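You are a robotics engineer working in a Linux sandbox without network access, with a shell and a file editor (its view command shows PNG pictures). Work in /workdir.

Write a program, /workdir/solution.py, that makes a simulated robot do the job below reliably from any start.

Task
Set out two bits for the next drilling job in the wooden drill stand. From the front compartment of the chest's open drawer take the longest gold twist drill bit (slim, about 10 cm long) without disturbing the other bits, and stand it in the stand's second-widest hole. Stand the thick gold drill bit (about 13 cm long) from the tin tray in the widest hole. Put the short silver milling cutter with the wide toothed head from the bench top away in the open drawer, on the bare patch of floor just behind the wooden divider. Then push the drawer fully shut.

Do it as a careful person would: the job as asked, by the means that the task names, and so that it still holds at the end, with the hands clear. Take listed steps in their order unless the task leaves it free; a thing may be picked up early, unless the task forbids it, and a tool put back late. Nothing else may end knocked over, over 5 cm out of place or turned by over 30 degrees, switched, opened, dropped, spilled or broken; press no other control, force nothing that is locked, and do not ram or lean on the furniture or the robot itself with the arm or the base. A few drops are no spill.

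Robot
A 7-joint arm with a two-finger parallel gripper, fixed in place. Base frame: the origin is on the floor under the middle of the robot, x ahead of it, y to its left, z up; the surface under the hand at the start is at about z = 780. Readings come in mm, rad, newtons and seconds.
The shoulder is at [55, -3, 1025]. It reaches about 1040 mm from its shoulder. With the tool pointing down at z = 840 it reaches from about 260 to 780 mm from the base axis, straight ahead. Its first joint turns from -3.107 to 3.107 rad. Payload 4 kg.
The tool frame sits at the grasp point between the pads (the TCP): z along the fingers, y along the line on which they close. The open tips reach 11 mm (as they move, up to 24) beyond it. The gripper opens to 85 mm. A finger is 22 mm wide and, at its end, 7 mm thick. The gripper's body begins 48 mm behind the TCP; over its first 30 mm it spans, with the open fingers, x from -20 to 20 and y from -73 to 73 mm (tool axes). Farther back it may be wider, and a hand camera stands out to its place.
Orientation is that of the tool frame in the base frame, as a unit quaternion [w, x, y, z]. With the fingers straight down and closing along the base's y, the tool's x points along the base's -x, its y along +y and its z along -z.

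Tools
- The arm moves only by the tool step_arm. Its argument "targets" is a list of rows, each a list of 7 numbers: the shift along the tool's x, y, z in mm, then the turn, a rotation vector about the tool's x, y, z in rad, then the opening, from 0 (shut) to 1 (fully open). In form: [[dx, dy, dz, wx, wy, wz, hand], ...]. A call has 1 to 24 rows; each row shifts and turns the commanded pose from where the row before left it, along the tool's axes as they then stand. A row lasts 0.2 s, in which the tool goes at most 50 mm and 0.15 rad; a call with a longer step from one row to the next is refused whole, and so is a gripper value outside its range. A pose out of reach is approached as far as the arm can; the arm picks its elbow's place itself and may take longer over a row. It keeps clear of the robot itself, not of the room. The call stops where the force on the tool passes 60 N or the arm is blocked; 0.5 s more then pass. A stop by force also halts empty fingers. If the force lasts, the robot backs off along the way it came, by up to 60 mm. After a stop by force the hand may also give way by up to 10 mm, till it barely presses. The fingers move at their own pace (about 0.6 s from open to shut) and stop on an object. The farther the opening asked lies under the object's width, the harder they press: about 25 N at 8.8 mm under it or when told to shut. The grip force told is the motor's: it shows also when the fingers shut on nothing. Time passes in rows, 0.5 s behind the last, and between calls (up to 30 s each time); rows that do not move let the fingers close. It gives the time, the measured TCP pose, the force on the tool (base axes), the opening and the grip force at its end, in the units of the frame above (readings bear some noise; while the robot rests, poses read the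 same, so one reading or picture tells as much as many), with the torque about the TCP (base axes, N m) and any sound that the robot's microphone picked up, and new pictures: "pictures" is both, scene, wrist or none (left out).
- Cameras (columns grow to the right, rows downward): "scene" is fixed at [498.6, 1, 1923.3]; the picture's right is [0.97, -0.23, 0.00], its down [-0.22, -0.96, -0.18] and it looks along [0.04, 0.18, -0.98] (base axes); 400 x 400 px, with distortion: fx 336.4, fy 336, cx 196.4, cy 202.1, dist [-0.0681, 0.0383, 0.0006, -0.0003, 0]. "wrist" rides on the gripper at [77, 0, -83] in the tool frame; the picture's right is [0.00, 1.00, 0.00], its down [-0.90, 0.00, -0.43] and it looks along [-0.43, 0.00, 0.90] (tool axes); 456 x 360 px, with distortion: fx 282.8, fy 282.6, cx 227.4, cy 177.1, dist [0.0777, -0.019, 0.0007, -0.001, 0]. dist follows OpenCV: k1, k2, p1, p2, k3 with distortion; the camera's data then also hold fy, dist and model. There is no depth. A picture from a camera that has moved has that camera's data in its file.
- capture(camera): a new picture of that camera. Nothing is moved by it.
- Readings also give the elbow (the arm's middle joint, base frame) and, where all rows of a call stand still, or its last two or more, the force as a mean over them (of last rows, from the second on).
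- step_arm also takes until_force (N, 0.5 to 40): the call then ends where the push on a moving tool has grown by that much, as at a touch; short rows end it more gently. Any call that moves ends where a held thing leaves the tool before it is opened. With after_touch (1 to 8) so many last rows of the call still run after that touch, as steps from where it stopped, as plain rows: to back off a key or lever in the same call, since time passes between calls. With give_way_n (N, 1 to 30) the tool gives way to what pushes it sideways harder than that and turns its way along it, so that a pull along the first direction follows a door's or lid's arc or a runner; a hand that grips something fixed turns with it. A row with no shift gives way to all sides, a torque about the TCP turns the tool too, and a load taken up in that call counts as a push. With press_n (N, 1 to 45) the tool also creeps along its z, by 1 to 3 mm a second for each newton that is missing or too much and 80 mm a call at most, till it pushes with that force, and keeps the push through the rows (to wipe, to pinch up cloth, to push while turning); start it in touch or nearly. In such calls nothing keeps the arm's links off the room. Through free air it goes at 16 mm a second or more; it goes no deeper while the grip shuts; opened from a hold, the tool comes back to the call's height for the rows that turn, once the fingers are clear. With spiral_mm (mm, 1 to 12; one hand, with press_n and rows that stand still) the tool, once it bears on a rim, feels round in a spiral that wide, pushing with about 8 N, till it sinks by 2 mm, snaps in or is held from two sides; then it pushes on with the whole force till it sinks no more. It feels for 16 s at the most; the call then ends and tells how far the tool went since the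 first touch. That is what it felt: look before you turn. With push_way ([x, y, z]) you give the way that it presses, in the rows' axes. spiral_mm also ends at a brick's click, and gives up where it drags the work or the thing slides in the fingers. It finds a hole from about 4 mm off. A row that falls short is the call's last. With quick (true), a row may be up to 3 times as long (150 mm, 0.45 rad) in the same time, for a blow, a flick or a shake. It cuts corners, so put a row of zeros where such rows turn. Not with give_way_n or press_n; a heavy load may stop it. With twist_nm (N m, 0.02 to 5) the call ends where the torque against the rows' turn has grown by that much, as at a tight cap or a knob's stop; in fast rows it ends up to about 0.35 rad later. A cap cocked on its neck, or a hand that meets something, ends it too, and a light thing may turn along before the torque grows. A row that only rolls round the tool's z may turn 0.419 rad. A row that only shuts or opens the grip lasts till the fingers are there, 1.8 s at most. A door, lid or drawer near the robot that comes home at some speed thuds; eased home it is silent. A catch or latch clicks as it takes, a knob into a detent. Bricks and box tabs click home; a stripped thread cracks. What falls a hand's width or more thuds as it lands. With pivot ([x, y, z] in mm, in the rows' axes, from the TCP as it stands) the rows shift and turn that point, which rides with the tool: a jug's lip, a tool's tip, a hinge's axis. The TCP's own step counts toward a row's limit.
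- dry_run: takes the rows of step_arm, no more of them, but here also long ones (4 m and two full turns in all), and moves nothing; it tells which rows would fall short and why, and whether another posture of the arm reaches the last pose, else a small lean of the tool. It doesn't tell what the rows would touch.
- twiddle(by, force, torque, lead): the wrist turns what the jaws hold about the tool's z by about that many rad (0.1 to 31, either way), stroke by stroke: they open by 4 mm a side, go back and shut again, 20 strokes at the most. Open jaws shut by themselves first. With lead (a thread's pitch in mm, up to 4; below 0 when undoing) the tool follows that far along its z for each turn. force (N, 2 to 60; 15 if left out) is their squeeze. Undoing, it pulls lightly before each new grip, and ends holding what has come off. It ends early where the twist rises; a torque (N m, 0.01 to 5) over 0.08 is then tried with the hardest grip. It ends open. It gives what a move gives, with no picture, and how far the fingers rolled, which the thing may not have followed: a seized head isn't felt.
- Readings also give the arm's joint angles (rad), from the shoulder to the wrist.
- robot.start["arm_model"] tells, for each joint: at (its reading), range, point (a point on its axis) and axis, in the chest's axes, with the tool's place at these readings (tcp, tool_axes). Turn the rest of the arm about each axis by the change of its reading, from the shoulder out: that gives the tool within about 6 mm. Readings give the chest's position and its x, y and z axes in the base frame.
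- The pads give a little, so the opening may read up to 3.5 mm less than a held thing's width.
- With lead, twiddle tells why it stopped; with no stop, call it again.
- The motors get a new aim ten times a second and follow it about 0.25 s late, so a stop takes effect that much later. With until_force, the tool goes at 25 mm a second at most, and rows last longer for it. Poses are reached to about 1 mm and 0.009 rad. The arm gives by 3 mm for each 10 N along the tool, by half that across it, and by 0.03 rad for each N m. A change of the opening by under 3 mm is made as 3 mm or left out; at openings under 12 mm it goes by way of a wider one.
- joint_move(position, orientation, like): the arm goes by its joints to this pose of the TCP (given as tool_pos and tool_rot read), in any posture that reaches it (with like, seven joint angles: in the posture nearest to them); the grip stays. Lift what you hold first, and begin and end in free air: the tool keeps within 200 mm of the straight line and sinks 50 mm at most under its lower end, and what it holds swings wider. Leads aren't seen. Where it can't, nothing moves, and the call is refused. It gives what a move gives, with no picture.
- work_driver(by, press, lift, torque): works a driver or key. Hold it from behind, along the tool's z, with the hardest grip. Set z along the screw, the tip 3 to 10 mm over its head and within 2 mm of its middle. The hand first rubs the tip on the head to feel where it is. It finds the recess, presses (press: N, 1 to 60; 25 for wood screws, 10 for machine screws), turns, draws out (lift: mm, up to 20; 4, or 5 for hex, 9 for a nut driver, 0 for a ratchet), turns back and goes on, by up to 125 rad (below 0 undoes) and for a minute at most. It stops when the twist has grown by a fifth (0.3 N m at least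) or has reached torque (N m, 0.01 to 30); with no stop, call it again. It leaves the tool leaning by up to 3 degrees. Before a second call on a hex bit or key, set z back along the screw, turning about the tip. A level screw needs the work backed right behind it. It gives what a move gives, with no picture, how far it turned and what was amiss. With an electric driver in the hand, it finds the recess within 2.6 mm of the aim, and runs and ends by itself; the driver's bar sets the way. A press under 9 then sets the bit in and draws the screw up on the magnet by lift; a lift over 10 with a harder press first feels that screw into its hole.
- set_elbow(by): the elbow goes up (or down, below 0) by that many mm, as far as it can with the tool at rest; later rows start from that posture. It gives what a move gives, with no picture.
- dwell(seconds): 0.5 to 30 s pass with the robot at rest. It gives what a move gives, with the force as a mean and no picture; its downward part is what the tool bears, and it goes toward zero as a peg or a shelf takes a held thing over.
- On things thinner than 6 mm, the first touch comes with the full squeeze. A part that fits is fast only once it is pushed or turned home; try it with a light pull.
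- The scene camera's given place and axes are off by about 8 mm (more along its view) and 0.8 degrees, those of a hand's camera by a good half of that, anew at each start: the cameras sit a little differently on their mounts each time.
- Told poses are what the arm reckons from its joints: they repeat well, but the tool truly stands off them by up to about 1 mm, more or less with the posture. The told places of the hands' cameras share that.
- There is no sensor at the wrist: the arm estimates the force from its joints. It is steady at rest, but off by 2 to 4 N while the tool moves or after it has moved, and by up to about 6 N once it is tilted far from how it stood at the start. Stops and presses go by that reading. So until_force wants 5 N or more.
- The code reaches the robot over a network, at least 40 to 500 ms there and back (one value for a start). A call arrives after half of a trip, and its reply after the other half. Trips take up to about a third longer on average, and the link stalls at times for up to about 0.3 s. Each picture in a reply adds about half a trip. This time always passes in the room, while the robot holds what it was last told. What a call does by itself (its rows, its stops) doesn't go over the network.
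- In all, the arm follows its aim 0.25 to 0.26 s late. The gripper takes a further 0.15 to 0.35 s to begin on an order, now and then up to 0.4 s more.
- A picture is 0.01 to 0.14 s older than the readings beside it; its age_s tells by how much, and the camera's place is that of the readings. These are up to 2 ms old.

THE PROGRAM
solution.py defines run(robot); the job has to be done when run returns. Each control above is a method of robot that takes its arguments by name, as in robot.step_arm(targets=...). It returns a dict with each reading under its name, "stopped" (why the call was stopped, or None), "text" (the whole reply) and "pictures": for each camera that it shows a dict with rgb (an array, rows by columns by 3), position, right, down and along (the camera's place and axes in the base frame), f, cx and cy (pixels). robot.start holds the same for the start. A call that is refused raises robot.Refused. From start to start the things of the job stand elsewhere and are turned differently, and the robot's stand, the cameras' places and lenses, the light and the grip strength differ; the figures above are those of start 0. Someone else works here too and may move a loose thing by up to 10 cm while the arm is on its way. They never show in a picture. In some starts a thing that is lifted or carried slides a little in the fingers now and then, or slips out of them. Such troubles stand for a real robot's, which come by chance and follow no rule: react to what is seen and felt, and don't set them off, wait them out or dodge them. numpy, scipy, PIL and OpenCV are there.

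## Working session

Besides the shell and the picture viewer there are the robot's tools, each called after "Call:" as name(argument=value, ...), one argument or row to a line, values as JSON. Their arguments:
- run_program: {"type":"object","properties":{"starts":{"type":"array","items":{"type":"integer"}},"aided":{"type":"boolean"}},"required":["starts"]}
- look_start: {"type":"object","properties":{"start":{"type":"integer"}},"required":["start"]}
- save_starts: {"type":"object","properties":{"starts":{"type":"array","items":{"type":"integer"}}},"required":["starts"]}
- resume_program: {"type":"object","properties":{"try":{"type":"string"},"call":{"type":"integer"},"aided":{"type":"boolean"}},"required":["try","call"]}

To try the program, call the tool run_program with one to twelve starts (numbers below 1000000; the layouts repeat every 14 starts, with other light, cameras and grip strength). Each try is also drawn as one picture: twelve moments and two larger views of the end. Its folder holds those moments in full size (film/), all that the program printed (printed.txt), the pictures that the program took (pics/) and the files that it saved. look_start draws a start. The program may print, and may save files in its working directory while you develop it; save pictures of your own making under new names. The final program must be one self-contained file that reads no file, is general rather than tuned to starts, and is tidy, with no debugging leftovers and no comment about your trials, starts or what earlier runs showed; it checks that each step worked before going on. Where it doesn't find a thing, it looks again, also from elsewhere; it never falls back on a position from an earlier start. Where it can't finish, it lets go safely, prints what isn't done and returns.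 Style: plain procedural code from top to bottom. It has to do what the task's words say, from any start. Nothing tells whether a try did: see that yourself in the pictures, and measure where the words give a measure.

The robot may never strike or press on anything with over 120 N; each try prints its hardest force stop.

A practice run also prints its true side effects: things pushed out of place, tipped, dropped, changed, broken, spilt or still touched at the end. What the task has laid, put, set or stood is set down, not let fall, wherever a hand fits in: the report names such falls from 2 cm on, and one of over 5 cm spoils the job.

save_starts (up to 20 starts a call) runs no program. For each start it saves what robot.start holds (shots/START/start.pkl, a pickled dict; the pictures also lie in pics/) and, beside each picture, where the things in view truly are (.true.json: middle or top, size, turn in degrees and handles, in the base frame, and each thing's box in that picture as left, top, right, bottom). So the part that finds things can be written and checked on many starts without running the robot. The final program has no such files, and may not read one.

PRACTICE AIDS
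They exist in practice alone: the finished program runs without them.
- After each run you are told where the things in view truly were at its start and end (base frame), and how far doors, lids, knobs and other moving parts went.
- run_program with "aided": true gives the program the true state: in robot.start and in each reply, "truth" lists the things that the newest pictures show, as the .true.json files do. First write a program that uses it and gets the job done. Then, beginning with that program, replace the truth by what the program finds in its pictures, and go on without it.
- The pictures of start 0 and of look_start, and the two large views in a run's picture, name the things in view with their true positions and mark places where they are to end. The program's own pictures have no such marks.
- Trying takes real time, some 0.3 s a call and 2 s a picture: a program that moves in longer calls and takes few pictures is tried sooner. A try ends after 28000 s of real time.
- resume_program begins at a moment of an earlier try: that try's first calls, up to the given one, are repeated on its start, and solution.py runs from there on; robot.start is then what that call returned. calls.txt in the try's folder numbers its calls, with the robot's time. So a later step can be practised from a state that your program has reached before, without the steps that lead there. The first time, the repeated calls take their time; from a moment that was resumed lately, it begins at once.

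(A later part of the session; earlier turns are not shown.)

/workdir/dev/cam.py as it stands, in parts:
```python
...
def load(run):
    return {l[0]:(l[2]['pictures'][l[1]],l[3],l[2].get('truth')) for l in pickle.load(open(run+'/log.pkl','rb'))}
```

```bash
cd /workdir/dev; cat p2_see.py p3_find.py
```

```text
# ---------------------------------------------------------------- pictures

def look():
    """A picture from the hand camera at rest, as logarithms of its colours, with the hand's pose."""
    return view_of(note(W.robot.step_arm(targets=still_rows(3), pictures="wrist"))["pictures"]["wrist"])


def view_of(picture):
    colours = np.log(picture["rgb"].astype(np.float32) + 12)
    return Record(colours=colours, origin=W.position, axes=W.rot, opening=W.opening, held=W.held)


def camera_of(view):
    """Place and axes of the camera, with the correction for how it sits on its mount."""
    axes = CAMERA_AXES @ Rotation.from_rotvec(np.radians(W.mount[3:])).as_matrix()
    return to_base(view, CAMERA_PLACE + W.mount[:3]), view.axes @ axes


def project(view, points):
    """Pixels (column, row) of points; those far outside the field of view land off the picture."""
    place, axes = camera_of(view)
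    local = (points - place) @ axes
    depth = np.maximum(local[..., 2], 0.7 * np.hypot(local[..., 0], local[..., 1]) + 1e-6)
    x, y = local[..., 0] / depth, local[..., 1] / depth
    k1, k2, p1, p2, k3 = W.lens["dist"]
    r = x * x + y * y
    gain = 1 + r * (k1 + r * (k2 + r * k3))
    return np.stack([W.lens["cx"] + W.lens["f"] * (x * gain + 2 * p1 * x * y + p2 * (r + 2 * x * x)),
                     W.lens["cy"] + W.lens["fy"] * (y * gain + 2 * p2 * x * y + p1 * (r + 2 * y * y))], -1)


def rays(view, pixels):
    """Directions, in the base frame, in which the pixels look."""
    matrix = np.array([[W.lens["f"], 0, W.lens["cx"]], [0, W.lens["fy"], W.lens["cy"]], [0, 0, 1]])
    flat = cv2.undistortPoints(np.array(pixels, float).reshape(-1, 1, 2), matrix, np.array(W.lens["dist"]))[:, 0]
    return unit(np.c_[flat, np.ones(len(flat))] @ camera_of(view)[1].T)


def sample(image, pixels):
    flat = pixels.reshape(-1, 2)[:, ::-1].T
    layers = [map_coordinates(layer, flat, order=1, mode="nearest") for layer in np.atleast_3d(image).transpose(2, 0, 1)]
    return np.stack(layers, -1).reshape(pixels.shape[:-1] + image.shape[2:])


def free_of_hand(view, pixels):
    """Whether the pixels lie in the picture and show neither the hand nor what it holds."""
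    half, reach, parts = view.opening / 2, tip_reach(view.opening), []
    for s in (-1, 1):
        finger = ((half - 1, reach + 1), (half + 8, reach + 1), (half + 15, reach - 8), (half + 15, -15), (half - 1, -15))
        link = ((half + 2, reach - 36), (half + 20, reach - 36), (20, -70), (72, -70))
        parts += [[(x, s * y, z) for x in (-wide, wide) for y, z in outline] for wide, outline in ((12, finger), (17, link))]
    if view.held is not None:
        ends = view.held.butt + np.outer((0, view.held.kind.length + 10), view.held.along)
        parts.append([end + (0, s * (view.held.kind.girth + 1), 0) for end in ends for s in (-1, 1)])
    mask = np.ones(view.colours.shape[:2], np.uint8)
    for part in parts:
        cv2.fillConvexPoly(mask, cv2.convexHull(project(view, to_base(view, part)).astype(np.int32)), 0)
    mask[:2] = mask[-2:] = mask[:, :2] = mask[:, -2:] = 0
    return sample(mask, pixels) > 0


def edge_marks(view, points, outward, reach, polarity=0):
    """Seek the edges that lie at the points, within so many pixels across them.

    outward holds, per point, the edge's tangent and a direction across it. With polarity 1 the
    picture has to get brighter that way; with 0 any change of colour counts.
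    Gives the pixels of the edges, their normals and their strengths.
    """
    pixels = project(view, points)
    tangent = unit(project(view, points + 0.1 * outward[:, 0]) - pixels)
    normal = tangent[:, ::-1] * [1, -1]
    normal *= np.sign(((project(view, points + 0.1 * outward[:, 1]) - pixels) * normal).sum(1))[:, None]
    offsets = np.arange(-reach, reach + 0.01, 0.125)
    line = pixels[:, None] + offsets[:, None] * normal[:, None]
    smooth = np.exp(gaussian_filter(view.colours, (0.7, 0.7, 0)))
    beyond, before = sample(smooth, line + 0.8 * normal[:, None]), sample(smooth, line - 0.8 * normal[:, None])
    change = (beyond - before) / (beyond + before).mean(1, keepdims=True)
    strength = polarity * change.mean(-1) if polarity else np.linalg.norm(change, axis=-1) / np.sqrt(3)
    best = gaussian_filter(strength, (0, 2), mode="nearest").argmax(1)
    inside = (best > 0) & (best < len(offsets) - 1)
    return pixels + offsets[best, None] * normal, normal, strength[np.arange(len(best)), best] * inside


def fit_edges(model, values, reaches, spread):
    """Adjust the values so that the model's edges lie on those in the pictures.

    model(values) lists (view, points, outward, polarity); spread tells how far each value may stray.
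    Gives the values and the share of the edge points that agree.
    """
    first = values = np.array(values, float)
    for reach in reaches:
        marks = [edge_marks(*edge[:3], reach, edge[3]) for edge in model(values)]
        weight = np.minimum(np.concatenate([strength for _, _, strength in marks]).clip(0) / 0.05, 1)

        def misfit(trial):
            across = [((project(view, points) - found) * normal).sum(1)
                      for (view, points, _, _), (found, normal, _) in zip(model(trial), marks)]
            return np.r_[np.concatenate(across) * weight / (0.12 * reach), (trial - first) / spread]

        result = least_squares(misfit, values, loss="soft_l1", max_nfev=30)
        values = result.x
    return values, np.mean((weight > 0.4) & (np.abs(result.fun[:len(weight)]) * 0.12 * reach < 0.8))


def circle(centre, radius, across, along, angles):
    """Edge points of a circle in the plane of two directions, with their tangents and outward directions."""
    c, s = np.cos(np.radians(angles))[:, None], np.sin(np.radians(angles))[:, None]
    outward = c * across + s * along
    return centre + radius * outward, np.stack([c * along - s * across, outward], 1)


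def line(start, end, across, count):
    """Edge points of a straight line, with their tangents and a direction across it."""
    start, end = np.array(start, float), np.array(end, float)
    return np.linspace(start, end, count), np.tile([unit(end - start), across], (count, 1, 1))


def placed(frame, edges):
    """Edges given in a frame, as one edge in the base frame."""
    points, outward = (np.concatenate(part) for part in zip(*edges))
    return to_base(frame, points), outward @ frame.axes.T


def in_sight(view, points):
    """Whether the points show in the picture, hidden neither by the hand nor by the chest."""
    seen = free_of_hand(view, project(view, points))
    bottom = [] if W.drawer is None else [(W.drawer, (0, -130, -PANEL_HEIGHT), (600, 130, FLOOR - 2))]
    for frame, low, high in chest_boxes(hollow=True) + bottom:
        eye = to_local(frame, camera_of(view)[0])
        way = to_local(frame, points) - eye + 1e-9
        near, far = (np.array(low) - eye) / way, (np.array(high) - eye) / way
        enter, leave = np.minimum(near, far).max(-1), np.maximum(near, far).min(-1)
        seen &= (enter > leave) | (enter > 0.99) | (leave < 0)
    return seen


def top_view(view, frame, xs, ys, z):
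    """The picture as it lies on a plane of the frame, a row per y, and where it is of use."""
    x, y = np.meshgrid(xs, ys)
    points = to_base(frame, np.stack([x, y, 0 * x + z], -1))
    return sample(view.colours, project(view, points)), in_sight(view, points)


def brightness(colours):
    return colours.mean(-1)


def warmth(colours):
    return colours[..., 0] - colours[..., 2]


def goldness(colours):
    """High for gold, but not for orange wood, red paint or green plastic."""
    return np.minimum(warmth(colours), 4 * colours[..., 1] - 2 * colours[..., 0] - 2 * colours[..., 2]).clip(-0.2, 0.9)


def search(view, feature, pattern, centre, span, step, headings=range(0, 360, 3), size=90):
    """Seek a pattern in the level plane through the centre, up to span from it.

    pattern(mean) rates a place by the means of the feature in boxes (x from, x to, y from, y to)
    that reach up to size from it. Gives the best place as a frame, with its score.
    """
    border, half = int(size / step) + 1, int(span / step)
    grid = np.arange(-half - border, half + border + 1) * step
    colours, usable = top_view(view, Record(origin=centre, axes=BASE.axes), grid, grid, 0.0)
    best = Record(score=-np.inf)
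    if usable.sum() < 20:
        return best
    image = feature(colours)
    image = np.where(usable, image - np.median(image[usable]), 0).astype(np.float32)
    for heading in headings:
        rotation = cv2.getRotationMatrix2D((half + border,) * 2, float(heading), 1.0)
        sums = cv2.integral(cv2.warpAffine(image, rotation, image.shape), sdepth=cv2.CV_32F)

        def mean(*box):
            left, right, low, high = (border + int(np.floor(side / step + 1.0)) for side in box)
            corner = lambda row, column: sums[row:row + 2 * half + 1, column:column + 2 * half + 1]
            total = corner(high, right) - corner(low, right) - corner(high, left) + corner(low, left)
            return total / max((right - left) * (high - low), 1)

        _, score, _, place = cv2.minMaxLoc(pattern(mean))
        if score > best.score:
            axes = turn(UP, heading)
            best = Record(score=score, origin=centre + axes[:, :2] @ (np.array(place) - half) * step, axes=axes)
    return best


def weakest(*cues):
    """Rates by the weakest of the cues, and a little by the others."""
    return 0.7 * np.minimum.reduce(cues) + 0.3 * sum(cues) / len(cues)

# ---------------------------------------------------------------- finding things

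def finger_edges(opening):
    """The outline of the open fingertips as the camera sees it, in the tool frame."""
    edges = []
    for s in (-1, 1):
        y = s * opening / 2
        edges += [line((-11, y, -20), (-11, y, 4), (-1, 0, 0), 14), line((-5, y, 11), (5, y, 11), (0, 0, 1), 8),
                  line((9.95, y + 1.5 * s, 9.1), (9.95, y + 5 * s, 9.1), (0.82, 0, 0.58), 5)]
    return placed(BASE, edges)


def find_camera(views):
    """Find where the camera sits from the open fingers. Gives a view that shows just them."""
    fingers = Record(colours=np.mean([view.colours for view in views], 0), origin=BASE.origin, axes=BASE.axes)
    points, outward = finger_edges(views[0].opening)
    W.mount = np.zeros(6)
    shifts = np.mgrid[-9:9.1:0.75, -9:9.1:0.75, -9:9.1:0.75].reshape(3, -1).T
    grey = fingers.colours.mean(-1)
    beyond, before = (sample(grey, project(fingers, points + side * outward[:, 1] - shifts[:, None])) for side in (0.9, -0.9))
    W.mount[:3] = shifts[np.clip(beyond - before, -0.2, 0.5).mean(1).argmax()]

    def model(mount):
        W.mount = mount
        return [(fingers, points, outward, 1)]

    W.mount, _ = fit_edges(model, W.mount, (3, 2), np.array([5, 5, 5, 0.1, 0.1, 0.1]))
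    return fingers


def stand_pattern(mean):
    """A pale block with its widest holes at the front end."""
    top = [mean(x, x + 46, y, y + 13) for x in (-70, -23, 24) for y in (-21, 8)]
    wood = np.minimum.reduce(top)
    around = [mean(-70, 70, 29, 50), mean(-70, 70, -50, -29), mean(79, 89, -22, 22), mean(-89, -79, -22, 22)]
    holes = [mean(x - r, x + r, -r, r) for x, r in ((60, 3.5), (30, 3), (0, 2.5))]
    return weakest(wood, 2 * wood - around[0] - around[1], 2 * wood - around[2] - around[3], wood - sum(holes) / 3) \
        + 0.1 * (wood - holes[0]) - 0.1 * sum(around) / 4


def bit_pattern(mean, kind):
    """Gold flutes of the bit's length and width, and a shank that is not gold."""
    r, first, last = kind.radius, kind.shank - kind.length / 2, kind.length / 2
    beside = lambda a, b: (mean(a, b, r + 1, r + 4) + mean(a, b, -r - 4, -r - 1)) / 2
    marks = np.linspace(first, last - 5, 5)
    ridges = [mean(a, b, -r, r) - beside(a, b) for a, b in zip(marks, marks[1:])]
    flanks = [mean(first, last - 5, *band) - beside(first, last - 5) for band in ((0.55 * r, r), (-r, -0.55 * r))]
    step = mean(first, first + 10, -r, r) - mean(first - 12, first, -r, r)
    return weakest(*ridges, 1.4 * flanks[0], 1.4 * flanks[1], step) + 0.2 * step


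def cutter_pattern(mean):
    """A shiny shank, a thin neck and a wide head."""
    shank = [2 * mean(a, b, -5, 5) - mean(a, b, 7, 12) - mean(a, b, -12, -7) for a, b in ((-33, -11), (-11, 11))]
    ears = [mean(25, 33, *side) - (mean(14, 22, *side) + mean(36, 42, *side)) / 2 for side in ((4, 10), (-10, -4))]
    ends = [mean(-33, -25, -5, 5) - mean(-43, -35, -5, 5), 2 * mean(25, 33, -9, 9) - mean(25, 33, 12, 18) - mean(25, 33, -18, -12)]
    return weakest(shank[0] / 2, shank[1] / 2, *ears, ends[0], ends[1] / 2)


def drawer_pattern(mean):
    """The bright upper edges of the front panel and of the side walls."""
    cues = []
    for s in (-1, 1):
        half, rim, outside = sorted((0, 115 * s)), sorted((121 * s, 129 * s)), sorted((132 * s, 140 * s))
        top = mean(1, 21, *half)
        cues += [top - mean(-9, -1, *half), top - mean(24, 34, *half), mean(5, 120, *rim) - mean(5, 120, *outside)]
    return weakest(*(np.minimum(cue, 0.4) for cue in cues))


def fit_frame(frame, edges, views, reaches):
    """Shift and turn a level frame till its edges lie on those in the views. Gives it, with the share that agrees."""
    def moved(values):
        return Record(origin=frame.origin + [values[0], values[1], 0], axes=turn(UP, values[2]) @ frame.axes)

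    def model(values):
        points, outward = placed(moved(values), edges)
        return [(view, points[seen], outward[seen], 0) for view, seen in shown if seen.any()]

    shown = [(view, in_sight(view, placed(frame, edges)[0] + UP)) for view in views]
    if sum(seen.sum() for _, seen in shown) < 12:
        return frame, 0.0
    values, share = fit_edges(model, np.zeros(3), reaches, np.array([8, 8, 4]))
    return moved(values), share


def drawer_edges():
    edges = [line((x, -112, z), (x, 112, z), (1, 0, 0), 20) for x, z in ((0, 0), (INNER_FRONT, RIM))]
    for y in (-PANEL_HALF_WIDTH, -INNER_HALF_WIDTH, INNER_HALF_WIDTH, PANEL_HALF_WIDTH):
        edges.append(line((30, y, RIM), (150, y, RIM), (0, 1, 0), 14))
    return edges


def stand_edges():
    """The outline of the stand's top and of its empty holes."""
    x, y = STAND_LENGTH / 2, STAND_WIDTH / 2
    edges = [line((8 - x, s * y, 0), (x - 8, s * y, 0), (0, s, 0), 12) for s in (-1, 1)]
    edges += [line((s * x, 6 - y, 0), (s * x, y - 6, 0), (s, 0, 0), 6) for s in (-1, 1)]
    for hole, radius in enumerate(HOLE_RADII):
        if hole not in W.standing:
            edges.append(circle(hole_place(hole), radius, BASE.axes[0], BASE.axes[1], np.arange(0, 360, 30)))
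    return edges


def measure_out(views):
    """How far the drawer stands out: where the lower edge of the drawer above crosses it."""
    xs, changes = np.arange(100, 300, 0.5), []
    x, y = np.meshgrid(xs, np.arange(-60, 61, 4.0))
    for view in views:
        colours = sample(view.colours, project(view, to_base(W.drawer, np.stack([x, y, 0 * x + 6], -1))))
        changes.append(np.linalg.norm(colours[:, 8:] - colours[:, :-8], axis=-1))
    edge = np.percentile(np.concatenate(changes), 25, axis=0)
    if edge.max() < 0.3:
        raise Failed("the front of the chest is not to be seen")
    return xs[4 + edge.argmax()]


def fit_bit(bit, views, free_height):
    """Lay the outline of a bit's gold part on the pictures. Gives its frame, its radius and the share that agrees."""
    kind = bit.kind
    stations = np.linspace(kind.shank + 3, kind.length - 9, 24) - kind.length / 2
    golden = [Record(**{**vars(view), "colours": -goldness(view.colours)[..., None]}) for view in views]

    def moved(values):
        axes = bit.axes @ turn(UP, values[3]) @ turn([0, 1, 0], values[4])
        return Record(kind=kind, origin=to_base(bit, values[:3]), axes=axes)

    def outlines(values):
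        frame, edges = moved(values), []
        along = frame.axes[:, 0]
        for view in golden:
            side = unit(np.cross(along, camera_of(view)[0] - frame.origin))
            ends = frame.origin + stations[[0, -1], None] * along
            parts = [line(*(ends + s * values[5] * side), s * side, len(stations)) for s in (-1, 1)]
            collar = frame.origin + (kind.shank - kind.length / 2) * along + 0.9 * kind.radius * np.cross(side, along)
            parts.append(line(collar - 0.4 * kind.radius * side, collar + 0.4 * kind.radius * side, -along, 5))
            edges.append((view, *placed(BASE, parts), 1))
        return edges

    def model(values):
        return [(view, points[seen], outward[seen], 1) for (view, points, outward, _), seen in zip(outlines(values), shown) if seen.any()]

    first = [0, 0, 0, 0, 0, kind.radius]
    shown = [in_sight(view, points) for view, points, _, _ in outlines(first)]
    if sum(seen.sum() for seen in shown) < 16:
        return bit, kind.radius, 0.0
    spread = np.array([4, 4, 8, 5, 8, 1]) if free_height else np.array([4, 4, 0.01, 5, 0.01, 1])
    values, share = fit_edges(model, first, (6, 4, 3), spread)
    return moved(values), values[5], share


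def shank_contrast(view, bit):
    """How plainly a shank shows behind the gold part of a bit in this frame."""
    kind = bit.kind
    collar = kind.shank - kind.length / 2
    colours, _ = top_view(view, bit, np.arange(collar - 23, collar - 3), np.arange(-kind.radius - 3, kind.radius + 3.1, 0.5), 0.0)
    across = np.median(brightness(colours), axis=1)
    return np.abs(np.diff(gaussian_filter(across, 1))).sum()


def recognise(kind, view, centre, span, step=1.0):
    """The frame of the thing of this kind in the level plane through the centre, or None."""
    if kind is CUTTER:
        found = search(view, brightness, cutter_pattern, centre, span, step)
    else:
        found = search(view, goldness, lambda mean: bit_pattern(mean, kind), centre, span, step)
    DEBUG('recognise', kind.name, round(found.score, 2), getattr(found, 'origin', None))
    if found.score < kind.least_score:
        return None
    found.kind = kind
    if kind is not CUTTER:
        other = Record(kind=kind, origin=to_base(found, (kind.shank - 2, 0, 0)), axes=found.axes @ turn(UP, 180))
        DEBUG('   shank', round(shank_contrast(view, found), 2), round(shank_contrast(view, other), 2))
    return found


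def find_patch(view):
    """The middle of the bare floor just behind the divider, in the drawer's frame."""
    xs, ys = np.arange(90, 215, 1.0), np.arange(-112, 113, 1.0)
    colours, _ = top_view(view, W.drawer, xs, ys, FLOOR + 19)
    wood = warmth(colours)
    divider = xs[4 + np.percentile(2 * wood[:, 4:-4] - wood[:, :-8] - wood[:, 8:], 30, axis=0).argmax()]
    colours, usable = top_view(view, W.drawer, divider + np.arange(14, 58), ys, FLOOR + 3)
    grey = brightness(colours)
    texture = np.abs(gaussian_filter(grey, 1) - gaussian_filter(grey, 4))
    bare = np.percentile(np.where(usable, texture, 1), 80, axis=1) < 0.04
    room = cv2.distanceTransform(np.pad(bare, 1)[:, None].astype(np.uint8), cv2.DIST_L1, 3)[1:-1, 0]
    DEBUG('patch', divider, ys[room.argmax()], room.max())
    if room.max() < 30:
        raise Failed("there is no bare patch behind the divider")
    return np.array([divider + 36, ys[room.argmax()], FLOOR])


def hold_of(kind, tilt, slide=0.0, deeper=0.0):
    """How a thing lies in the hand, with its tip tilted so many degrees towards the wrist."""
    along = turn([0, 1, 0], tilt)[:, 0]
    crossing = np.array([0, 0, tip_reach(2 * kind.radius) - GRIP_DEPTH - deeper])
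    return Record(kind=kind, tilt=tilt, slide=slide, along=along, butt=crossing - (kind.grip_at - slide) * along)


def bit_marks(held):
    """Where the gold begins and ends on the held bit, as the camera sees it, in the tool frame."""
    facing = np.cross(held.along, [0, -1, 0])
    return np.array([held.butt + held.kind.shank * held.along + held.kind.radius * facing, held.butt + held.kind.length * held.along])


def measure_hold(view):
    """See from its gold part how the bit lies in the fingers. Gives the rows where that begins and ends."""
    kind, rows = W.held.kind, np.arange(20, 350)
    middle = project(view, to_base(view, W.held.butt + np.linspace(kind.length + 30, -20, 30)[:, None] * W.held.along))
    columns = np.interp(rows, middle[:, 1], middle[:, 0])[:, None] + np.arange(-4, 4.1)
    gold = sample(goldness(view.colours), np.stack(np.broadcast_arrays(columns, rows[:, None]), -1)).mean(1).clip(0, 0.6)
    rise = np.convolve(gold, np.r_[np.linspace(0.5, 1, 9), 0, -np.linspace(1, 0.5, 9)] / 6.75, "same")
    best, best_score = None, -np.inf
    for tilt in W.held.tilt + np.arange(-40, 40.1, 0.5):
        holds = [hold_of(kind, tilt, slide) for slide in np.arange(-30, 30.1, 0.5)]
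        ends = project(view, to_base(view, np.array([bit_marks(held) for held in holds])))[..., 1]
        steps = np.interp(ends, rows, rise) * [-1, 1]
        scores = steps.sum(1) - 0.001 * abs(tilt - W.held.tilt) - 0.001 * np.abs(np.arange(-30, 30.1, 0.5))
        if scores.max() > best_score:
            best, best_score, best_ends = holds[scores.argmax()], scores.max(), ends[scores.argmax()]
    DEBUG('hold', round(best.tilt, 1), best.slide, round(best_score, 2), best_ends)
    if best_score < 0.3:
        raise Failed("the bit in the hand is not to be made out")
    W.held = best
    return best_ends


def measure_butt(view):
    """The row in which the butt of the held bit ends against the pale stand."""
    kind, along = W.held.kind, view.axes @ W.held.along
    butt, side = to_base(view, W.held.butt), view.axes[:, 1]
    facing = np.cross(side, along)
    points, outward = circle(butt, kind.radius, facing, side, np.arange(-40, 41, 10))
    found, normals, strength = edge_marks(view, points, outward, 9, 1)
    shift = np.median(((found - project(view, points)) * normals).sum(1) / normals[:, 1])
    DEBUG('butt', round(shift, 2), strength)
    if np.median(strength) < 0.03:
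        raise Failed("the butt of the bit is not to be made out")
    return project(view, points[4])[1] + shift


def measure_hole(view, hole, centre):
    """Where the hole that is expected at the centre truly lies."""
    r = HOLE_RADII[hole]

    def model(values):
        points, outward = circle(np.r_[values[:2], centre[2]], values[2], BASE.axes[0], BASE.axes[1], np.arange(0, 360, 15))
        return [(view, points, outward, 1)]

    values, share = fit_edges(model, [*centre[:2], r], (5, 3, 1.5), np.array([4, 4, 0.5]))
    DEBUG('hole', values[:2] - centre[:2], round(values[2], 2), round(share, 2))
    if share < 0.6 or abs(values[2] - r) > 0.45:
        raise Failed("the hole is not where it was expected")
    return np.r_[values[:2], centre[2]]
```

```bash
cd /workdir/dev; cat p4_job.py dbg.py; cat off.py lay.py o.sh build.sh
```

```text
# ---------------------------------------------------------------- looking round

def go_to(poses):
    """Go to the best of these poses in free air; the earlier ones are preferred."""
    plans = [Record(poses=[pose], cost=0.3 * i) for i, pose in enumerate(poses)]
    travel(choose(plans, W.opening, W.held).joints)


def aimed(point, distance, rot, aside=0.0):
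    """The pose in which the camera has the point at this distance, above the fingers in its picture."""
    return point - rot @ (CAMERA_PLACE + distance * turn([0, 1, 0], -13)[:, 2] + [0, aside, 0]), rot


def bench_view(y):
    """A picture of the bench from high above."""
    go_to([(np.array([380.0, y, 1330.0]), attitude(0, 35))])
    return look()


def drawer_view(x, y, z, lean):
    go_to([(to_base(W.drawer, (x - back, y, z + back)), W.drawer.axes @ attitude(0, lean)) for back in (0, 20, 40)])
    return look()


def survey():
    """Look over the bench; find how the camera sits, and the drawer. Gives the pictures."""
    first = postures(np.array([380.0, 150.0, 1330.0]), attitude(0, 35))[0]
    if not (jump(first) or jump((W.joints + first) / 2) and jump(first)):
        travel(first)
    views = [bench_view(y) for y in (-80, 150, 380)]
    find_camera(views)
    for more in (265, 35, 495, -195, None):
        found = max((search(view, brightness, drawer_pattern, np.array([520, view.origin[1], PANEL_TOP]), 200, 1.5, range(-16, 17), 145)
                     for view in views), key=lambda frame: frame.score)
        drawer, share = fit_frame(found, drawer_edges(), views, (4, 2))
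        DEBUG('drawer', round(found.score, 2), drawer.origin, round(share, 2), W.mount)
        if found.score > 0.15 and share > 0.5:
            break
        if more is None:
            raise Failed("the open drawer is not to be found")
        views.append(bench_view(more))
    W.drawer = Record(origin=drawer.origin, axes=drawer.axes, out=160.0)
    inside = [drawer_view(25, 70, 130, 45), drawer_view(35, -50, 105, 42)]
    drawer, _ = fit_frame(drawer, drawer_edges(), inside, (6, 3, 2))
    W.drawer = Record(origin=drawer.origin, axes=drawer.axes, out=160.0)
    W.drawer.out = measure_out(inside)
    DEBUG('drawer', W.drawer.origin, heading_of(W.drawer.axes[:, 0]), W.drawer.out)
    return views, inside


def spot_stand(view, centre, span, step):
    """Seek the stand in a picture and note where it is. Tells whether it was found."""
    found = search(view, brightness, stand_pattern, np.r_[centre[:2], BENCH + STAND_HEIGHT], span, step)
    if found.score < 0.25:
        return False
    stand, share = fit_frame(found, stand_edges(), [view], (4, 2, 1.5))
    DEBUG('stand', round(found.score, 2), stand.origin, round(heading_of(stand.axes[:, 0]), 1), round(share, 2))
    if share > 0.7:
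        W.stand = stand
    return share > 0.7


def seek_stand(views):
    """Find the stand in the pictures at hand, or else in new ones."""
    fresh = (bench_view(y) for y in (380, 490, 265, 150, -80, -300))
    if not any(spot_stand(view, np.array([450, view.origin[1]]), 350, 2.5) for view in itertools.chain(views, fresh)):
        raise Failed("the drill stand is not to be found")


def low_view(y):
    """A picture of a part of the bench before the chest."""
    point = np.array([W.drawer.origin[0] - 70, y, BENCH])
    go_to([aimed(point, distance, attitude(0, lean)) for distance in (340, 380) for lean in (22, 30, 15)])
    return look()


def sightings(kind, bench_views, drawer_views):
    """Yield places where the thing seems to lie: from the pictures at hand, then from new ones."""
    def on_bench(view):
        step = 2.0 if view.origin[2] > BENCH + 400 else 1.25
        return recognise(kind, view, np.array([430, view.origin[1], BENCH + kind.radius + 2]), 160 * step, step)

    def in_drawer(view):
        return recognise(kind, view, to_base(W.drawer, (110, 0, FLOOR + 10)), 140)

    y = W.drawer.origin[1]
    if kind is SLIM:
        yield from filter(None, map(in_drawer, drawer_views))
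    elif kind is THICK:
        yield from filter(None, map(on_bench, bench_views))
    for _ in range(2):
        if kind is SLIM:
            yield from filter(None, [in_drawer(drawer_view(65, 0, 60, 28))])
        for shift in (-60, 180, -300, 400):
            yield from filter(None, [on_bench(low_view(y + shift))])
        for shift in (-300, 0, 300):
            yield from filter(None, [on_bench(bench_view(y + shift))])


# ---------------------------------------------------------------- taking and laying down

def in_drawer(point):
    return point[2] > W.drawer.origin[2] + FLOOR - 20


def approach(thing, style):
    """Poses from free air down to the one in which the fingers hold the thing where it lies.

    The style tells how the hand stands, and how it shifts and leans back on its way up.
    """
    point = to_base(thing, (thing.kind.grip_at - thing.kind.length / 2, 0, 0))
    heading, poses = heading_of(thing.axes[:, 0]) + style.about, []
    for height in (165, 110, 65, 25, 0):
        share = max(height - 25, 0) / 140
        rot = attitude(heading, style.lean + share * style.unlean, style.side)
        poses.append((point + height * UP + share * style.shift - (tip_reach(2 * thing.kind.radius) - GRIP_DEPTH) * rot[:, 2], rot))
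    return poses


def approaches(thing, stances):
    """Plans to reach the thing in the stances (about, lean, side, cost)."""
    shifts = [np.array([x, y, 0.0]) for x in (0, -25, 25) for y in (0, -30, 30)] if in_drawer(thing.origin) else [np.zeros(3)]
    styles = [Record(about=about, lean=lean, side=side, shift=shift, unlean=unlean, cost=cost + 0.01 * np.abs(shift).sum() + 0.03 * unlean)
              for about, lean, side, cost in stances for shift in shifts for unlean in ((0, 10, 20) if len(shifts) > 1 else (0,))]
    return [Record(poses=approach(thing, style), cost=style.cost, style=style) for style in styles]


def hold_in(thing, style):
    """How the thing will lie in the hand when it is taken in this style."""
    held = hold_of(thing.kind, np.degrees(np.arcsin(thing.axes[2, 0])) * (-1 if style.about else 1) - style.lean)
    if style.about:
        held.butt, held.along = held.butt + 2 * thing.kind.grip_at * held.along, -held.along
    return held


def plan_taking(thing):
    if thing.kind is CUTTER:
        stances = [(about, lean, side, 0.15 * abs(lean) + 0.2 * abs(side))
                   for about in (0, 180) for lean in (0, -8, -16, -24) for side in (0, -8, 8, -16, 16, -24, 24)]
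    else:  # the camera goes to the tip, and the hand leans that way, so that it later sees past the butt
        stances = [(0, lean, side, 0.3 * abs(lean + 10) + 0.5 * abs(side)) for lean in (-10, -5, -16) for side in (0, -10, 10)]
    plans = approaches(thing, stances)
    return choose(plans, thing.kind.jaws, hold_in(thing, plans[0].style))


def side_views(pose, reach):
    """Pictures from both sides of the pose, as far from it as there is room."""
    views = []
    for s in (-1, 1):
        for distance in np.arange(reach, -1, -10):
            aside = (pose[0] + s * distance * pose[1][:, 1], pose[1])
            if hand_clearance(*between([pose, aside]), W.opening, None, True) > 12 and follow(W.joints, [aside]) is not None:
                glide(*aside)
                views.append(look())
                break
    glide(*pose)
    return views


def lower(position, rot, force=6.0, speed=20.0):
    """Go gently to the pose. Tells whether a touch ended the move."""
    return move(position, rot, speed, until_force=force)


def holding(kind):
    return W.hand == 0 and 2 * kind.radius - 3.5 < W.opening < 2 * kind.radius + 1.5


def take(thing):
    """Look closely at the thing, grip it and lift it out into free air."""
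    kind = thing.kind
    set_opening(kind.jaws)
    for _ in range(3):
        plan = plan_taking(thing)
        DEBUG('plan', vars(plan.style), round(plan.room), plan.joints)
        travel(plan.joints)
        seen = recognise(kind, look(), thing.origin, 120)
        if seen is None:
            raise Failed(f"the {kind.name} is not where it seemed to be")
        settled = np.linalg.norm(seen.origin - thing.origin) < 10 and seen.axes[:, 0] @ thing.axes[:, 0] > 0.985
        thing = seen
        if settled:
            break
    else:
        raise Failed(f"the {kind.name} keeps moving")
    W.way_out = approach(thing, plan.style)
    if kind is not CUTTER:
        for i,reach in ((0,80),(1,60),(2,30)):
            glide(*W.way_out[i]); views=side_views(W.way_out[i], reach)
            fitted, radius, share = fit_bit(thing, views, True)
            DEBUG('fit', i, fitted.origin, heading_of(fitted.axes[:, 0]).round(1), np.degrees(fitted.axes[2, 0]).round(1), radius.round(2), round(share, 2))
        thing = TRUE(thing)
    W.way_out = approach(thing, plan.style)
    glide_through(W.way_out[2:4], 100); look()
    position, rot = W.way_out[-1]
    glide(position + 12 * UP, rot, 60)
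    if lower(position - (0 if in_drawer(position) else 6) * UP, rot):
        DEBUG('touched', W.position - position)
        glide(W.position + 0.7 * UP, rot)
    set_opening(0)
    DEBUG('grip', W.position - position, W.opening)
    if not holding(kind):
        raise Failed(f"the fingers missed the {kind.name}")
    W.held, W.source = hold_in(thing, plan.style), thing
    leave()
    if not holding(kind):
        raise Failed(f"the {kind.name} slipped out")


def leave():
    """Go back up the way that led down."""
    higher = [pose for pose in W.way_out[::-1] if pose[0][2] > W.position[2] + 8]
    if higher:
        glide(*higher[0], 50)
        glide_through(higher, 120)
    W.way_out = []


def lay(places):
    """Set the held thing down in one of these frames, let go and leave."""
    kind, plans = W.held.kind, []
    about = 180 if W.held.along[0] < 0 else 0
    for place in places:
        stances = [(about, -W.held.tilt, side, 0.15 * abs(side) + place.cost) for side in (0, -8, 8, -15, 15, -22, 22)]
        plans += approaches(place, stances)
    plan = choose(plans, 2 * kind.radius + 9, W.held)
    DEBUG('lay', vars(plan.style), round(plan.room), plan.joints, heading_of(plan.poses[-1][1][:, 0]))
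    travel(plan.joints)
    W.way_out = plan.poses
    look()
    glide_through(plan.poses[1:4], 100)
    position, rot = plan.poses[-1]
    if not lower(position - 8 * UP, rot) or not holding(kind):
        raise Failed(f"the {kind.name} did not come down as expected")
    DEBUG('laid', W.position - position)
    look()
    set_opening(2 * kind.radius + 9)
    look()
    W.held = None
    leave()


# ---------------------------------------------------------------- standing a bit in its hole

def upright(heading, butt):
    """The pose that holds the bit upright with its butt at that point."""
    rot = attitude(heading, 90 - W.held.tilt)
    return butt - rot @ W.held.butt, rot


def rest_spot(heading):
    """A plain spot of the stand's top beside the hole, on its side away from the hand."""
    side = np.sign(W.stand.axes[:, 1] @ level(heading))
    return to_base(W.stand, hole_place(W.held.kind.hole) + (0, 14 * side, 0))


def plan_standing():
    hole, plans = to_base(W.stand, hole_place(W.held.kind.hole)), []
    for heading in range(-120, 160, 5):
        ahead, spot = level(heading), rest_spot(heading)
        butts = (hole + 80 * UP, hole + 20 * UP + 14 * ahead, spot + 20 * UP - 10 * ahead, spot, hole + 3 * UP,
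                 hole - HOLE_DEPTH * UP, hole - 20 * UP - 45 * ahead, hole + 40 * UP - 55 * ahead)
        plans.append(Record(poses=[upright(heading, butt) for butt in butts], cost=0.0, heading=heading))
    return choose(plans, 2 * W.held.kind.radius + 6)


def view_stand():
    """Look at the stand from near where the hand is to work, and at the bit in the hand."""
    heading = plan_standing().heading
    go_to([aimed(W.stand.origin, 320, attitude(heading + veer, lean), aside)
           for lean in (50, 40, 30) for veer in (0, -20, 20) for aside in (-100, 100)])
    view = look()
    measure_hold(view)
    return spot_stand(view, W.stand.origin, 130, 1.5)


def settle_hold(gold_rows, butt_row, drop):
    """Work out how the bit lies in the hand, from the rows of its marks and how far its butt hangs below the TCP."""
    kind, hand = W.held.kind, Record(origin=BASE.origin, axes=BASE.axes)

    def misfit(values):
        held = hold_of(kind, *values)
        rim = held.butt + kind.radius * np.cross(held.along, [0, -1, 0])
        rows = project(hand, np.vstack([bit_marks(held), rim]))[:, 1]
        return np.r_[(rows - [*gold_rows, butt_row]) / [2.5, 2, 0.3], (-(W.rot @ held.butt)[2] - drop) / 0.3, values[2] / 1.5]

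    result = least_squares(misfit, [W.held.tilt, W.held.slide, 0.0])
    DEBUG('settle', result.x, result.fun)
    W.held = hold_of(kind, *result.x)


def stand_bit(kind):
    """Stand the held bit in its hole, let go and see that it stands."""
    if not view_stand():
        seek_stand([])
        if not view_stand():
            raise Failed("the drill stand is not to be made out")
    plan = plan_standing()
    DEBUG('standing', plan.heading, round(plan.room), plan.joints)
    heading, ahead = plan.heading, level(plan.heading)
    travel(plan.joints)
    W.way_out = plan.poses[:2]
    hole = to_base(W.stand, hole_place(kind.hole))
    glide(*plan.poses[1], 100)
    seen = measure_hole(look(), kind.hole, hole)
    spot = rest_spot(heading) + seen - hole
    glide(*upright(heading, spot + 20 * UP - 10 * ahead))
    view = look()
    gold_rows = measure_hold(view)
    butt_row = measure_butt(view)
    glide(*upright(heading, spot + 10 * UP))
    if not lower(*upright(heading, spot - 8 * UP), speed=10):
        raise Failed("the bit did not meet the stand")
    settle_hold(gold_rows, butt_row, W.position[2] - hole[2])
    glide(W.position + 8 * UP, speed=40)
    glide(*upright(heading, seen + 20 * UP + 14 * ahead))
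    hole = measure_hole(look(), kind.hole, seen)
    for height in (8, 3):
        glide(*upright(heading, hole + height * UP), 40)
        look()
        DEBUG('over', W.position + W.rot @ W.held.butt - hole)
    touched = lower(*upright(heading, hole - (HOLE_DEPTH + 5) * UP), speed=15)
    depth = hole[2] - (W.position + W.rot @ W.held.butt)[2]
    DEBUG('depth', touched, depth, W.force)
    look()
    if depth < HOLE_DEPTH - 4:
        raise Failed("the bit did not go into its hole")
    glide(W.position + 0.5 * UP)
    set_opening(2 * kind.radius + 6)
    W.held, W.standing[kind.hole] = None, kind.length - HOLE_DEPTH
    here, rot = W.position, W.rot
    glide(here - 45 * ahead + 10 * UP, rot, 60)
    look()
    glide(here - 55 * ahead + 70 * UP, rot, 120)
    look()
    W.way_out = []
    glide(here - 55 * ahead + 110 * UP, rot, 120)


# ---------------------------------------------------------------- the cutter and the drawer

def put_away(kind):
    """Lay the held cutter on the bare patch behind the divider."""
    patch = to_base(W.drawer, W.patch + 8 * UP)
    lay([Record(kind=kind, origin=patch, axes=W.drawer.axes @ turn(UP, heading + veer), cost=0.1 * abs(veer))
         for heading in (90, -90) for veer in (0, -25, 25)])
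    drawer_view(70, 0, 70, 32)


def shut_drawer():
    """Push the drawer home with the shut fingers on its panel, above the handle."""
    set_opening(0)
    out, plans = W.drawer.out, []

    def pushing(x, heading, first, last):
        rot = W.drawer.axes @ attitude(heading, first + (last - first) * max(x, 0) / out)
        return to_base(W.drawer, (x, 0, -24)) - tip_reach(0) * rot[:, 2], rot

    for heading in (0, -15, 15, -30, 30):
        for first, last in ((55, 62), (50, 62), (62, 62), (62, 70), (45, 62)):
            plans.append(Record(poses=[pushing(x, heading, first, last) for x in (-60, -20)], way=(heading, first, last), cost=0.1 * abs(heading)))
    plan = choose(plans, 0.0)
    DEBUG('push', plan.way, plan.room, plan.joints, follow(plan.joints, [pushing(x, *plan.way) for x in np.linspace(0, out, 6)]))
    travel(plan.joints)
    glide(*plan.poses[1], 60)
    for x in (5, 60, 120, 180, out - 15, out + 8):
        stopped = move(*pushing(x, *plan.way), 25, until_force=15)
        DEBUG('pushed', x, stopped, to_local(W.drawer, W.position + tip_reach(0) * W.rot[:, 2]), W.force, W.joints)
        look()
    glide(*pushing(out - 60, *plan.way), 60); look()
    glide(*pushing(out - 150, *plan.way)); look()


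def run(robot):
    W.robot, W.arm, W.lens = robot, arm_model(robot.start), robot.start["pictures"]["wrist"]
    W.offset, W.mount, W.hand = np.zeros(3), np.zeros(6), 1.0
    W.held = W.drawer = W.stand = None
    W.standing, W.way_out = {3: 57.0, 4: 46.0}, []
    note(robot.start)
    bench_views, drawer_views = survey()
    seek_stand(bench_views[::-1])
    W.patch = find_patch(drawer_views[-1])
    for kind, place in ((SLIM, stand_bit), (THICK, stand_bit), (CUTTER, put_away)):
        take(next(sightings(kind, bench_views, drawer_views)))
        place(kind)
    shut_drawer()


# ---- DEV
import pickle, time, sys, traceback
np.set_printoptions(precision=2, suppress=True, linewidth=200)
LOG=[]; TR={}; NOW=[0]
def DEBUG(*a): print('%5.0f'%NOW[0],*[round(float(x),2) if isinstance(x,(float,np.floating)) else x for x in a])
_note=note
def note(reply):
    NOW[0]=reply['time']
    for t in reply.get('truth') or []: TR[t['name']]=t
    r=_note(reply)
    if reply['stopped'] and 'touch' not in reply['stopped'] and 'grew' not in reply['stopped']: DEBUG('STOP',reply['stopped'])
    return r
_look=look
def look():
    r=note(W.robot.step_arm(targets=still_rows(3),pictures='wrist')); f=sys._getframe(1)
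    name='%02d_%s'%(len(LOG),f.f_code.co_name); v=view_of(r['pictures']['wrist']); v.name=name
    state={k:getattr(W,k,None) for k in('held','drawer','stand','mount')}; state['standing']=dict(W.standing)
    LOG.append((name,'wrist',{'pictures':r['pictures'],'truth':r.get('truth')},{k:v for k,v in r.items() if k!='pictures'},pickle.dumps({k:{a:b for a,b in vars(x).items() if a!='kind'}|({'kind':x.kind.name} if hasattr(x,'kind') else {}) if isinstance(x,Record) else x for k,x in state.items()})))
    return v
NAMES={'slim gold bit':'6.8 mm twist drill bit','thick gold bit':'used 10 mm twist drill bit','milling cutter':'T-slot mill'}
def TRUE(thing):
    t=TR[NAMES[thing.kind.name]]; DEBUG('true',t['centre'],t['yaw'])
    return Record(kind=thing.kind,origin=np.r_[thing.origin[:2],t['centre'][2]],axes=thing.axes@turn([0,1,0],-4 if thing.kind is SLIM else 0))
def begin(robot):
    W.robot=robot; W.offset=np.zeros(3); W.hand=1.0; W.held=None; W.drawer=None; W.stand=None; W.standing={3:57,4:46}; W.arm=arm_model(robot.start); W.mount=np.zeros(6)
    W.lens=robot.start['pictures']['wrist']
    for i in range(8): note(robot.start)
_run=run
def run(robot):
    out=sys.stdout; sys.stdout=open('debug.txt','w')
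    try: _run(robot)
    except Exception: traceback.print_exc(file=sys.stdout)
    finally:
        pickle.dump(LOG,open('log.pkl','wb')); sys.stdout.close(); sys.stdout=out
        print(''.join(open('debug.txt').readlines()[-2:])[-300:])
def loadrun(run):
    """{name: view} with .truth"""
    V={}
    for l in pickle.load(open(f'/workdir/runs/{run}/log.pkl','rb')):
        if l[1]!='wrist': continue
        pic=l[2]['pictures']['wrist']; W.lens=pic; W.offset=np.zeros(3); note({**l[3],'pictures':{'wrist':pic}})
        v=view_of(pic); v.rgb=pic['rgb']; v.truth={t['name']:t for t in l[2].get('truth') or []}; v.name=l[0]; v.joints=W.joints; V[l[0]]=v
    return V
def show(ims,cols=3,sc=1,name='tmp'):
    ims=[cv2.resize(np.ascontiguousarray(i if i.ndim==3 else np.dstack([i]*3)).clip(0,255).astype(np.uint8),None,fx=sc,fy=sc,interpolation=cv2.INTER_CUBIC) for i in ims]
    h=max(i.shape[0] for i in ims); w=max(i.shape[1] for i in ims); ims=[cv2.copyMakeBorder(i,0,h-i.shape[0],0,w-i.shape[1],0) for i in ims]
    while len(ims)%cols: ims.append(ims[0]*0)
    cv2.imwrite(f'/workdir/dev/{name}.png',np.vstack([np.hstack(ims[i:i+cols]) for i in range(0,len(ims),cols)])[...,::-1])
def overlay(v,pts,sc=2,col=(255,0,255),im=None):
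    if im is None: im=cv2.resize(v.rgb,None,fx=sc,fy=sc,interpolation=cv2.INTER_CUBIC)
    for p in project(v,np.array(pts,float).reshape(-1,3)): cv2.circle(im,tuple(np.round((p+.5)*sc-.5).astype(int).tolist()),1,col,-1)
    return im
def truecor(s):
    c=pickle.load(open('/workdir/dev/cor2.pkl','rb'))[s]; return np.r_[CAMERA_AXES@c[:3],c[3:6]]
W.mount=np.zeros(6); W.held=None; W.drawer=None
import json,glob
class RR: Refused=Exception
def layout(s):
    r=RR(); r.start=pickle.load(open(f'/workdir/shots/{s}/start.pkl','rb')); begin(r); T={}
    for f in glob.glob(f'/workdir/runs/004_start{s}/log.pkl'):
        for l in pickle.load(open(f,'rb'))[:3]: T.update({t['name']:t for t in l[2]['truth']})
    for c in('wrist','scene'):
        tr=json.load(open(f'/workdir/shots/{s}/pics/000_{c}.true.json')); tr=tr if isinstance(tr,list) else tr.get('things',tr)
        T.update({t['name']:t for t in tr})
    W.drawer=Record(origin=np.array(T['drill drawer']['centre'])+[-164,0,88.],axes=np.eye(3),out=232.)
    for n,d in(('10 mm hole of the drill stand',60),('8 mm hole of the drill stand',30)):
        if n in T: R=turn(UP,T[n]['yaw']); W.stand=Record(origin=np.array(T[n]['top'])-d*R[:,0]+30*UP,axes=R)
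    return T
#!/bin/bash
# offline: o.sh script.py
cd /workdir/dev; cat p[0-8]_*.py dbg.py lay.py off.py $1 > /tmp/t_$$.py; cd ..; shift; python3 /tmp/t_$$.py "$@"
#!/bin/bash
# usage: build.sh parts...   -> solution.py
cd /workdir/dev; cat "$@" > ../solution.py; python3 -m py_compile ../solution.py && wc -l ../solution.py
```

```bash
cd /workdir; ls runs/012_start0 runs/012_start0/film; cat dev/show.py; python3 -c "
import pickle
L=pickle.load(open('runs/012_start0/log.pkl','rb'))
print([l[0] for l in L])
for l in L[-4:]: print(l[0], l[3]['joint angles'], l[3]['tool_pos'])
"; tail -12 runs/012_start0/calls.txt | cut -c1-200
```

```text
runs/012_start0:
calls.txt
debug.txt
film
film.png
log.pkl
pics
printed.txt
solution.py

runs/012_start0/film:
00_0s.png
01_15s.png
02_21s.png
03_32s.png
04_45s.png
05_55s.png
06_61s.png
07_75s.png
08_91s.png
09_102s.png
10_109s.png
11_120s.png
import sys; sys.path.insert(0,'/workdir/dev')
from cam import *
# show.py run scale cols names...
L=load(sys.argv[1]); sc=float(sys.argv[2]); cols=int(sys.argv[3]); names=sys.argv[4:] or list(L)
ims=[]
for n in names:
    im=cv2.resize(L[n][0]['rgb'][...,::-1],None,fx=sc,fy=sc,interpolation=cv2.INTER_CUBIC if sc>1 else cv2.INTER_AREA).copy(); cv2.putText(im,n,(4,14),0,.5,(0,255,0),1); ims.append(im)
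while len(ims)%cols: ims.append(ims[0]*0)
cv2.imwrite('/workdir/dev/tmp.png',np.vstack([np.hstack(ims[i:i+cols]) for i in range(0,len(ims),cols)]))
['00_bench_view', '01_bench_view', '02_bench_view', '03_drawer_view', '04_drawer_view', '05_take', '06_side_views', '07_side_views', '08_side_views', '09_side_views', '10_side_views', '11_side_views', '12_take', '13_view_stand', '14_stand_bit', '15_stand_bit', '16_stand_bit', '17_stand_bit', '18_stand_bit', '19_stand_bit', '20_stand_bit', '21_stand_bit']
18_stand_bit [1.611, 0.988, 0.143, 1.859, -1.737, -1.237, 0.321] [382.9, 415.9, 880.7]
19_stand_bit [1.611, 1.066, 0.141, 1.845, -1.717, -1.223, 0.255] [383.1, 415.7, 847.3]
20_stand_bit [1.682, 1.044, 0.099, 1.838, -1.805, -1.29, 0.281] [337.8, 419.8, 857.3]
21_stand_bit [1.695, 0.902, 0.086, 1.861, -1.836, -1.339, 0.394] [328.5, 420.8, 917.9]
60 104.4 s step_arm
61 105.5 s step_arm
62 109.0 s step_arm
63 110.2 s step_arm
64 111.0 s step_arm
65 112.5 s step_arm
66 113.8 s step_arm
67 115.0 s step_arm
68 116.2 s step_arm
69 117.3 s step_arm
70 118.4 s step_arm
71 120.4 s step_arm
```

View /workdir/start0/pics/000_scene.png

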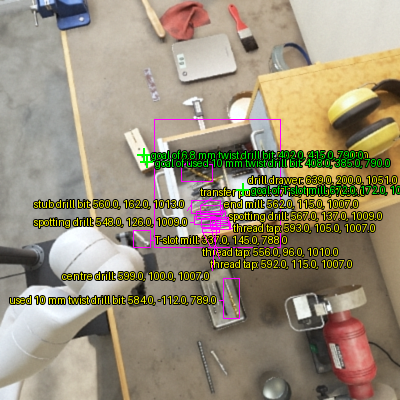

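View /workdir/runs/012_start0/film.png

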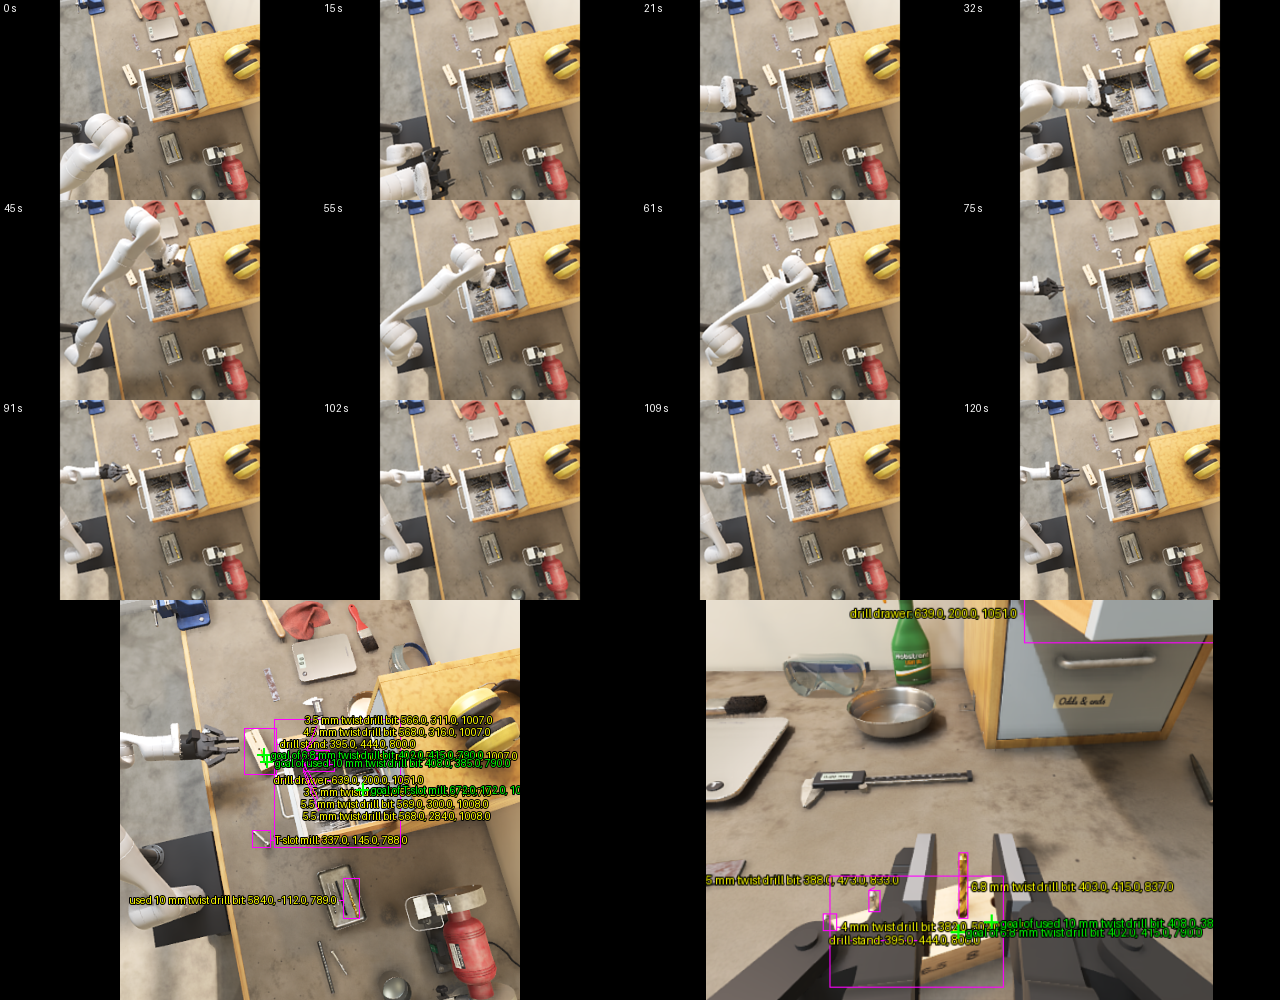

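```bash
cd /workdir; python3 dev/show.py 012_start0 0.85 4 00_bench_view 01_bench_view 02_bench_view 03_drawer_view 04_drawer_view 05_take 08_side_views 09_side_views 12_take 13_view_stand 14_stand_bit 15_stand_bit 16_stand_bit 18_stand_bit 20_stand_bit 21_stand_bit
```

```text
Traceback (most recent call last):
  File "/workdir/dev/show.py", line 4, in <module>
    L=load(sys.argv[1]); sc=float(sys.argv[2]); cols=int(sys.argv[3]); names=sys.argv[4:] or list(L)
  File "/workdir/dev/cam.py", line 29, in load
    return {l[0]:(l[2]['pictures'][l[1]],l[3],l[2].get('truth')) for l in pickle.load(open(run+'/log.pkl','rb'))}
                                                                                      ~~~~^^^^^^^^^^^^^^^^^^^^^
FileNotFoundError: [Errno 2] No such file or directory: '012_start0/log.pkl'
```

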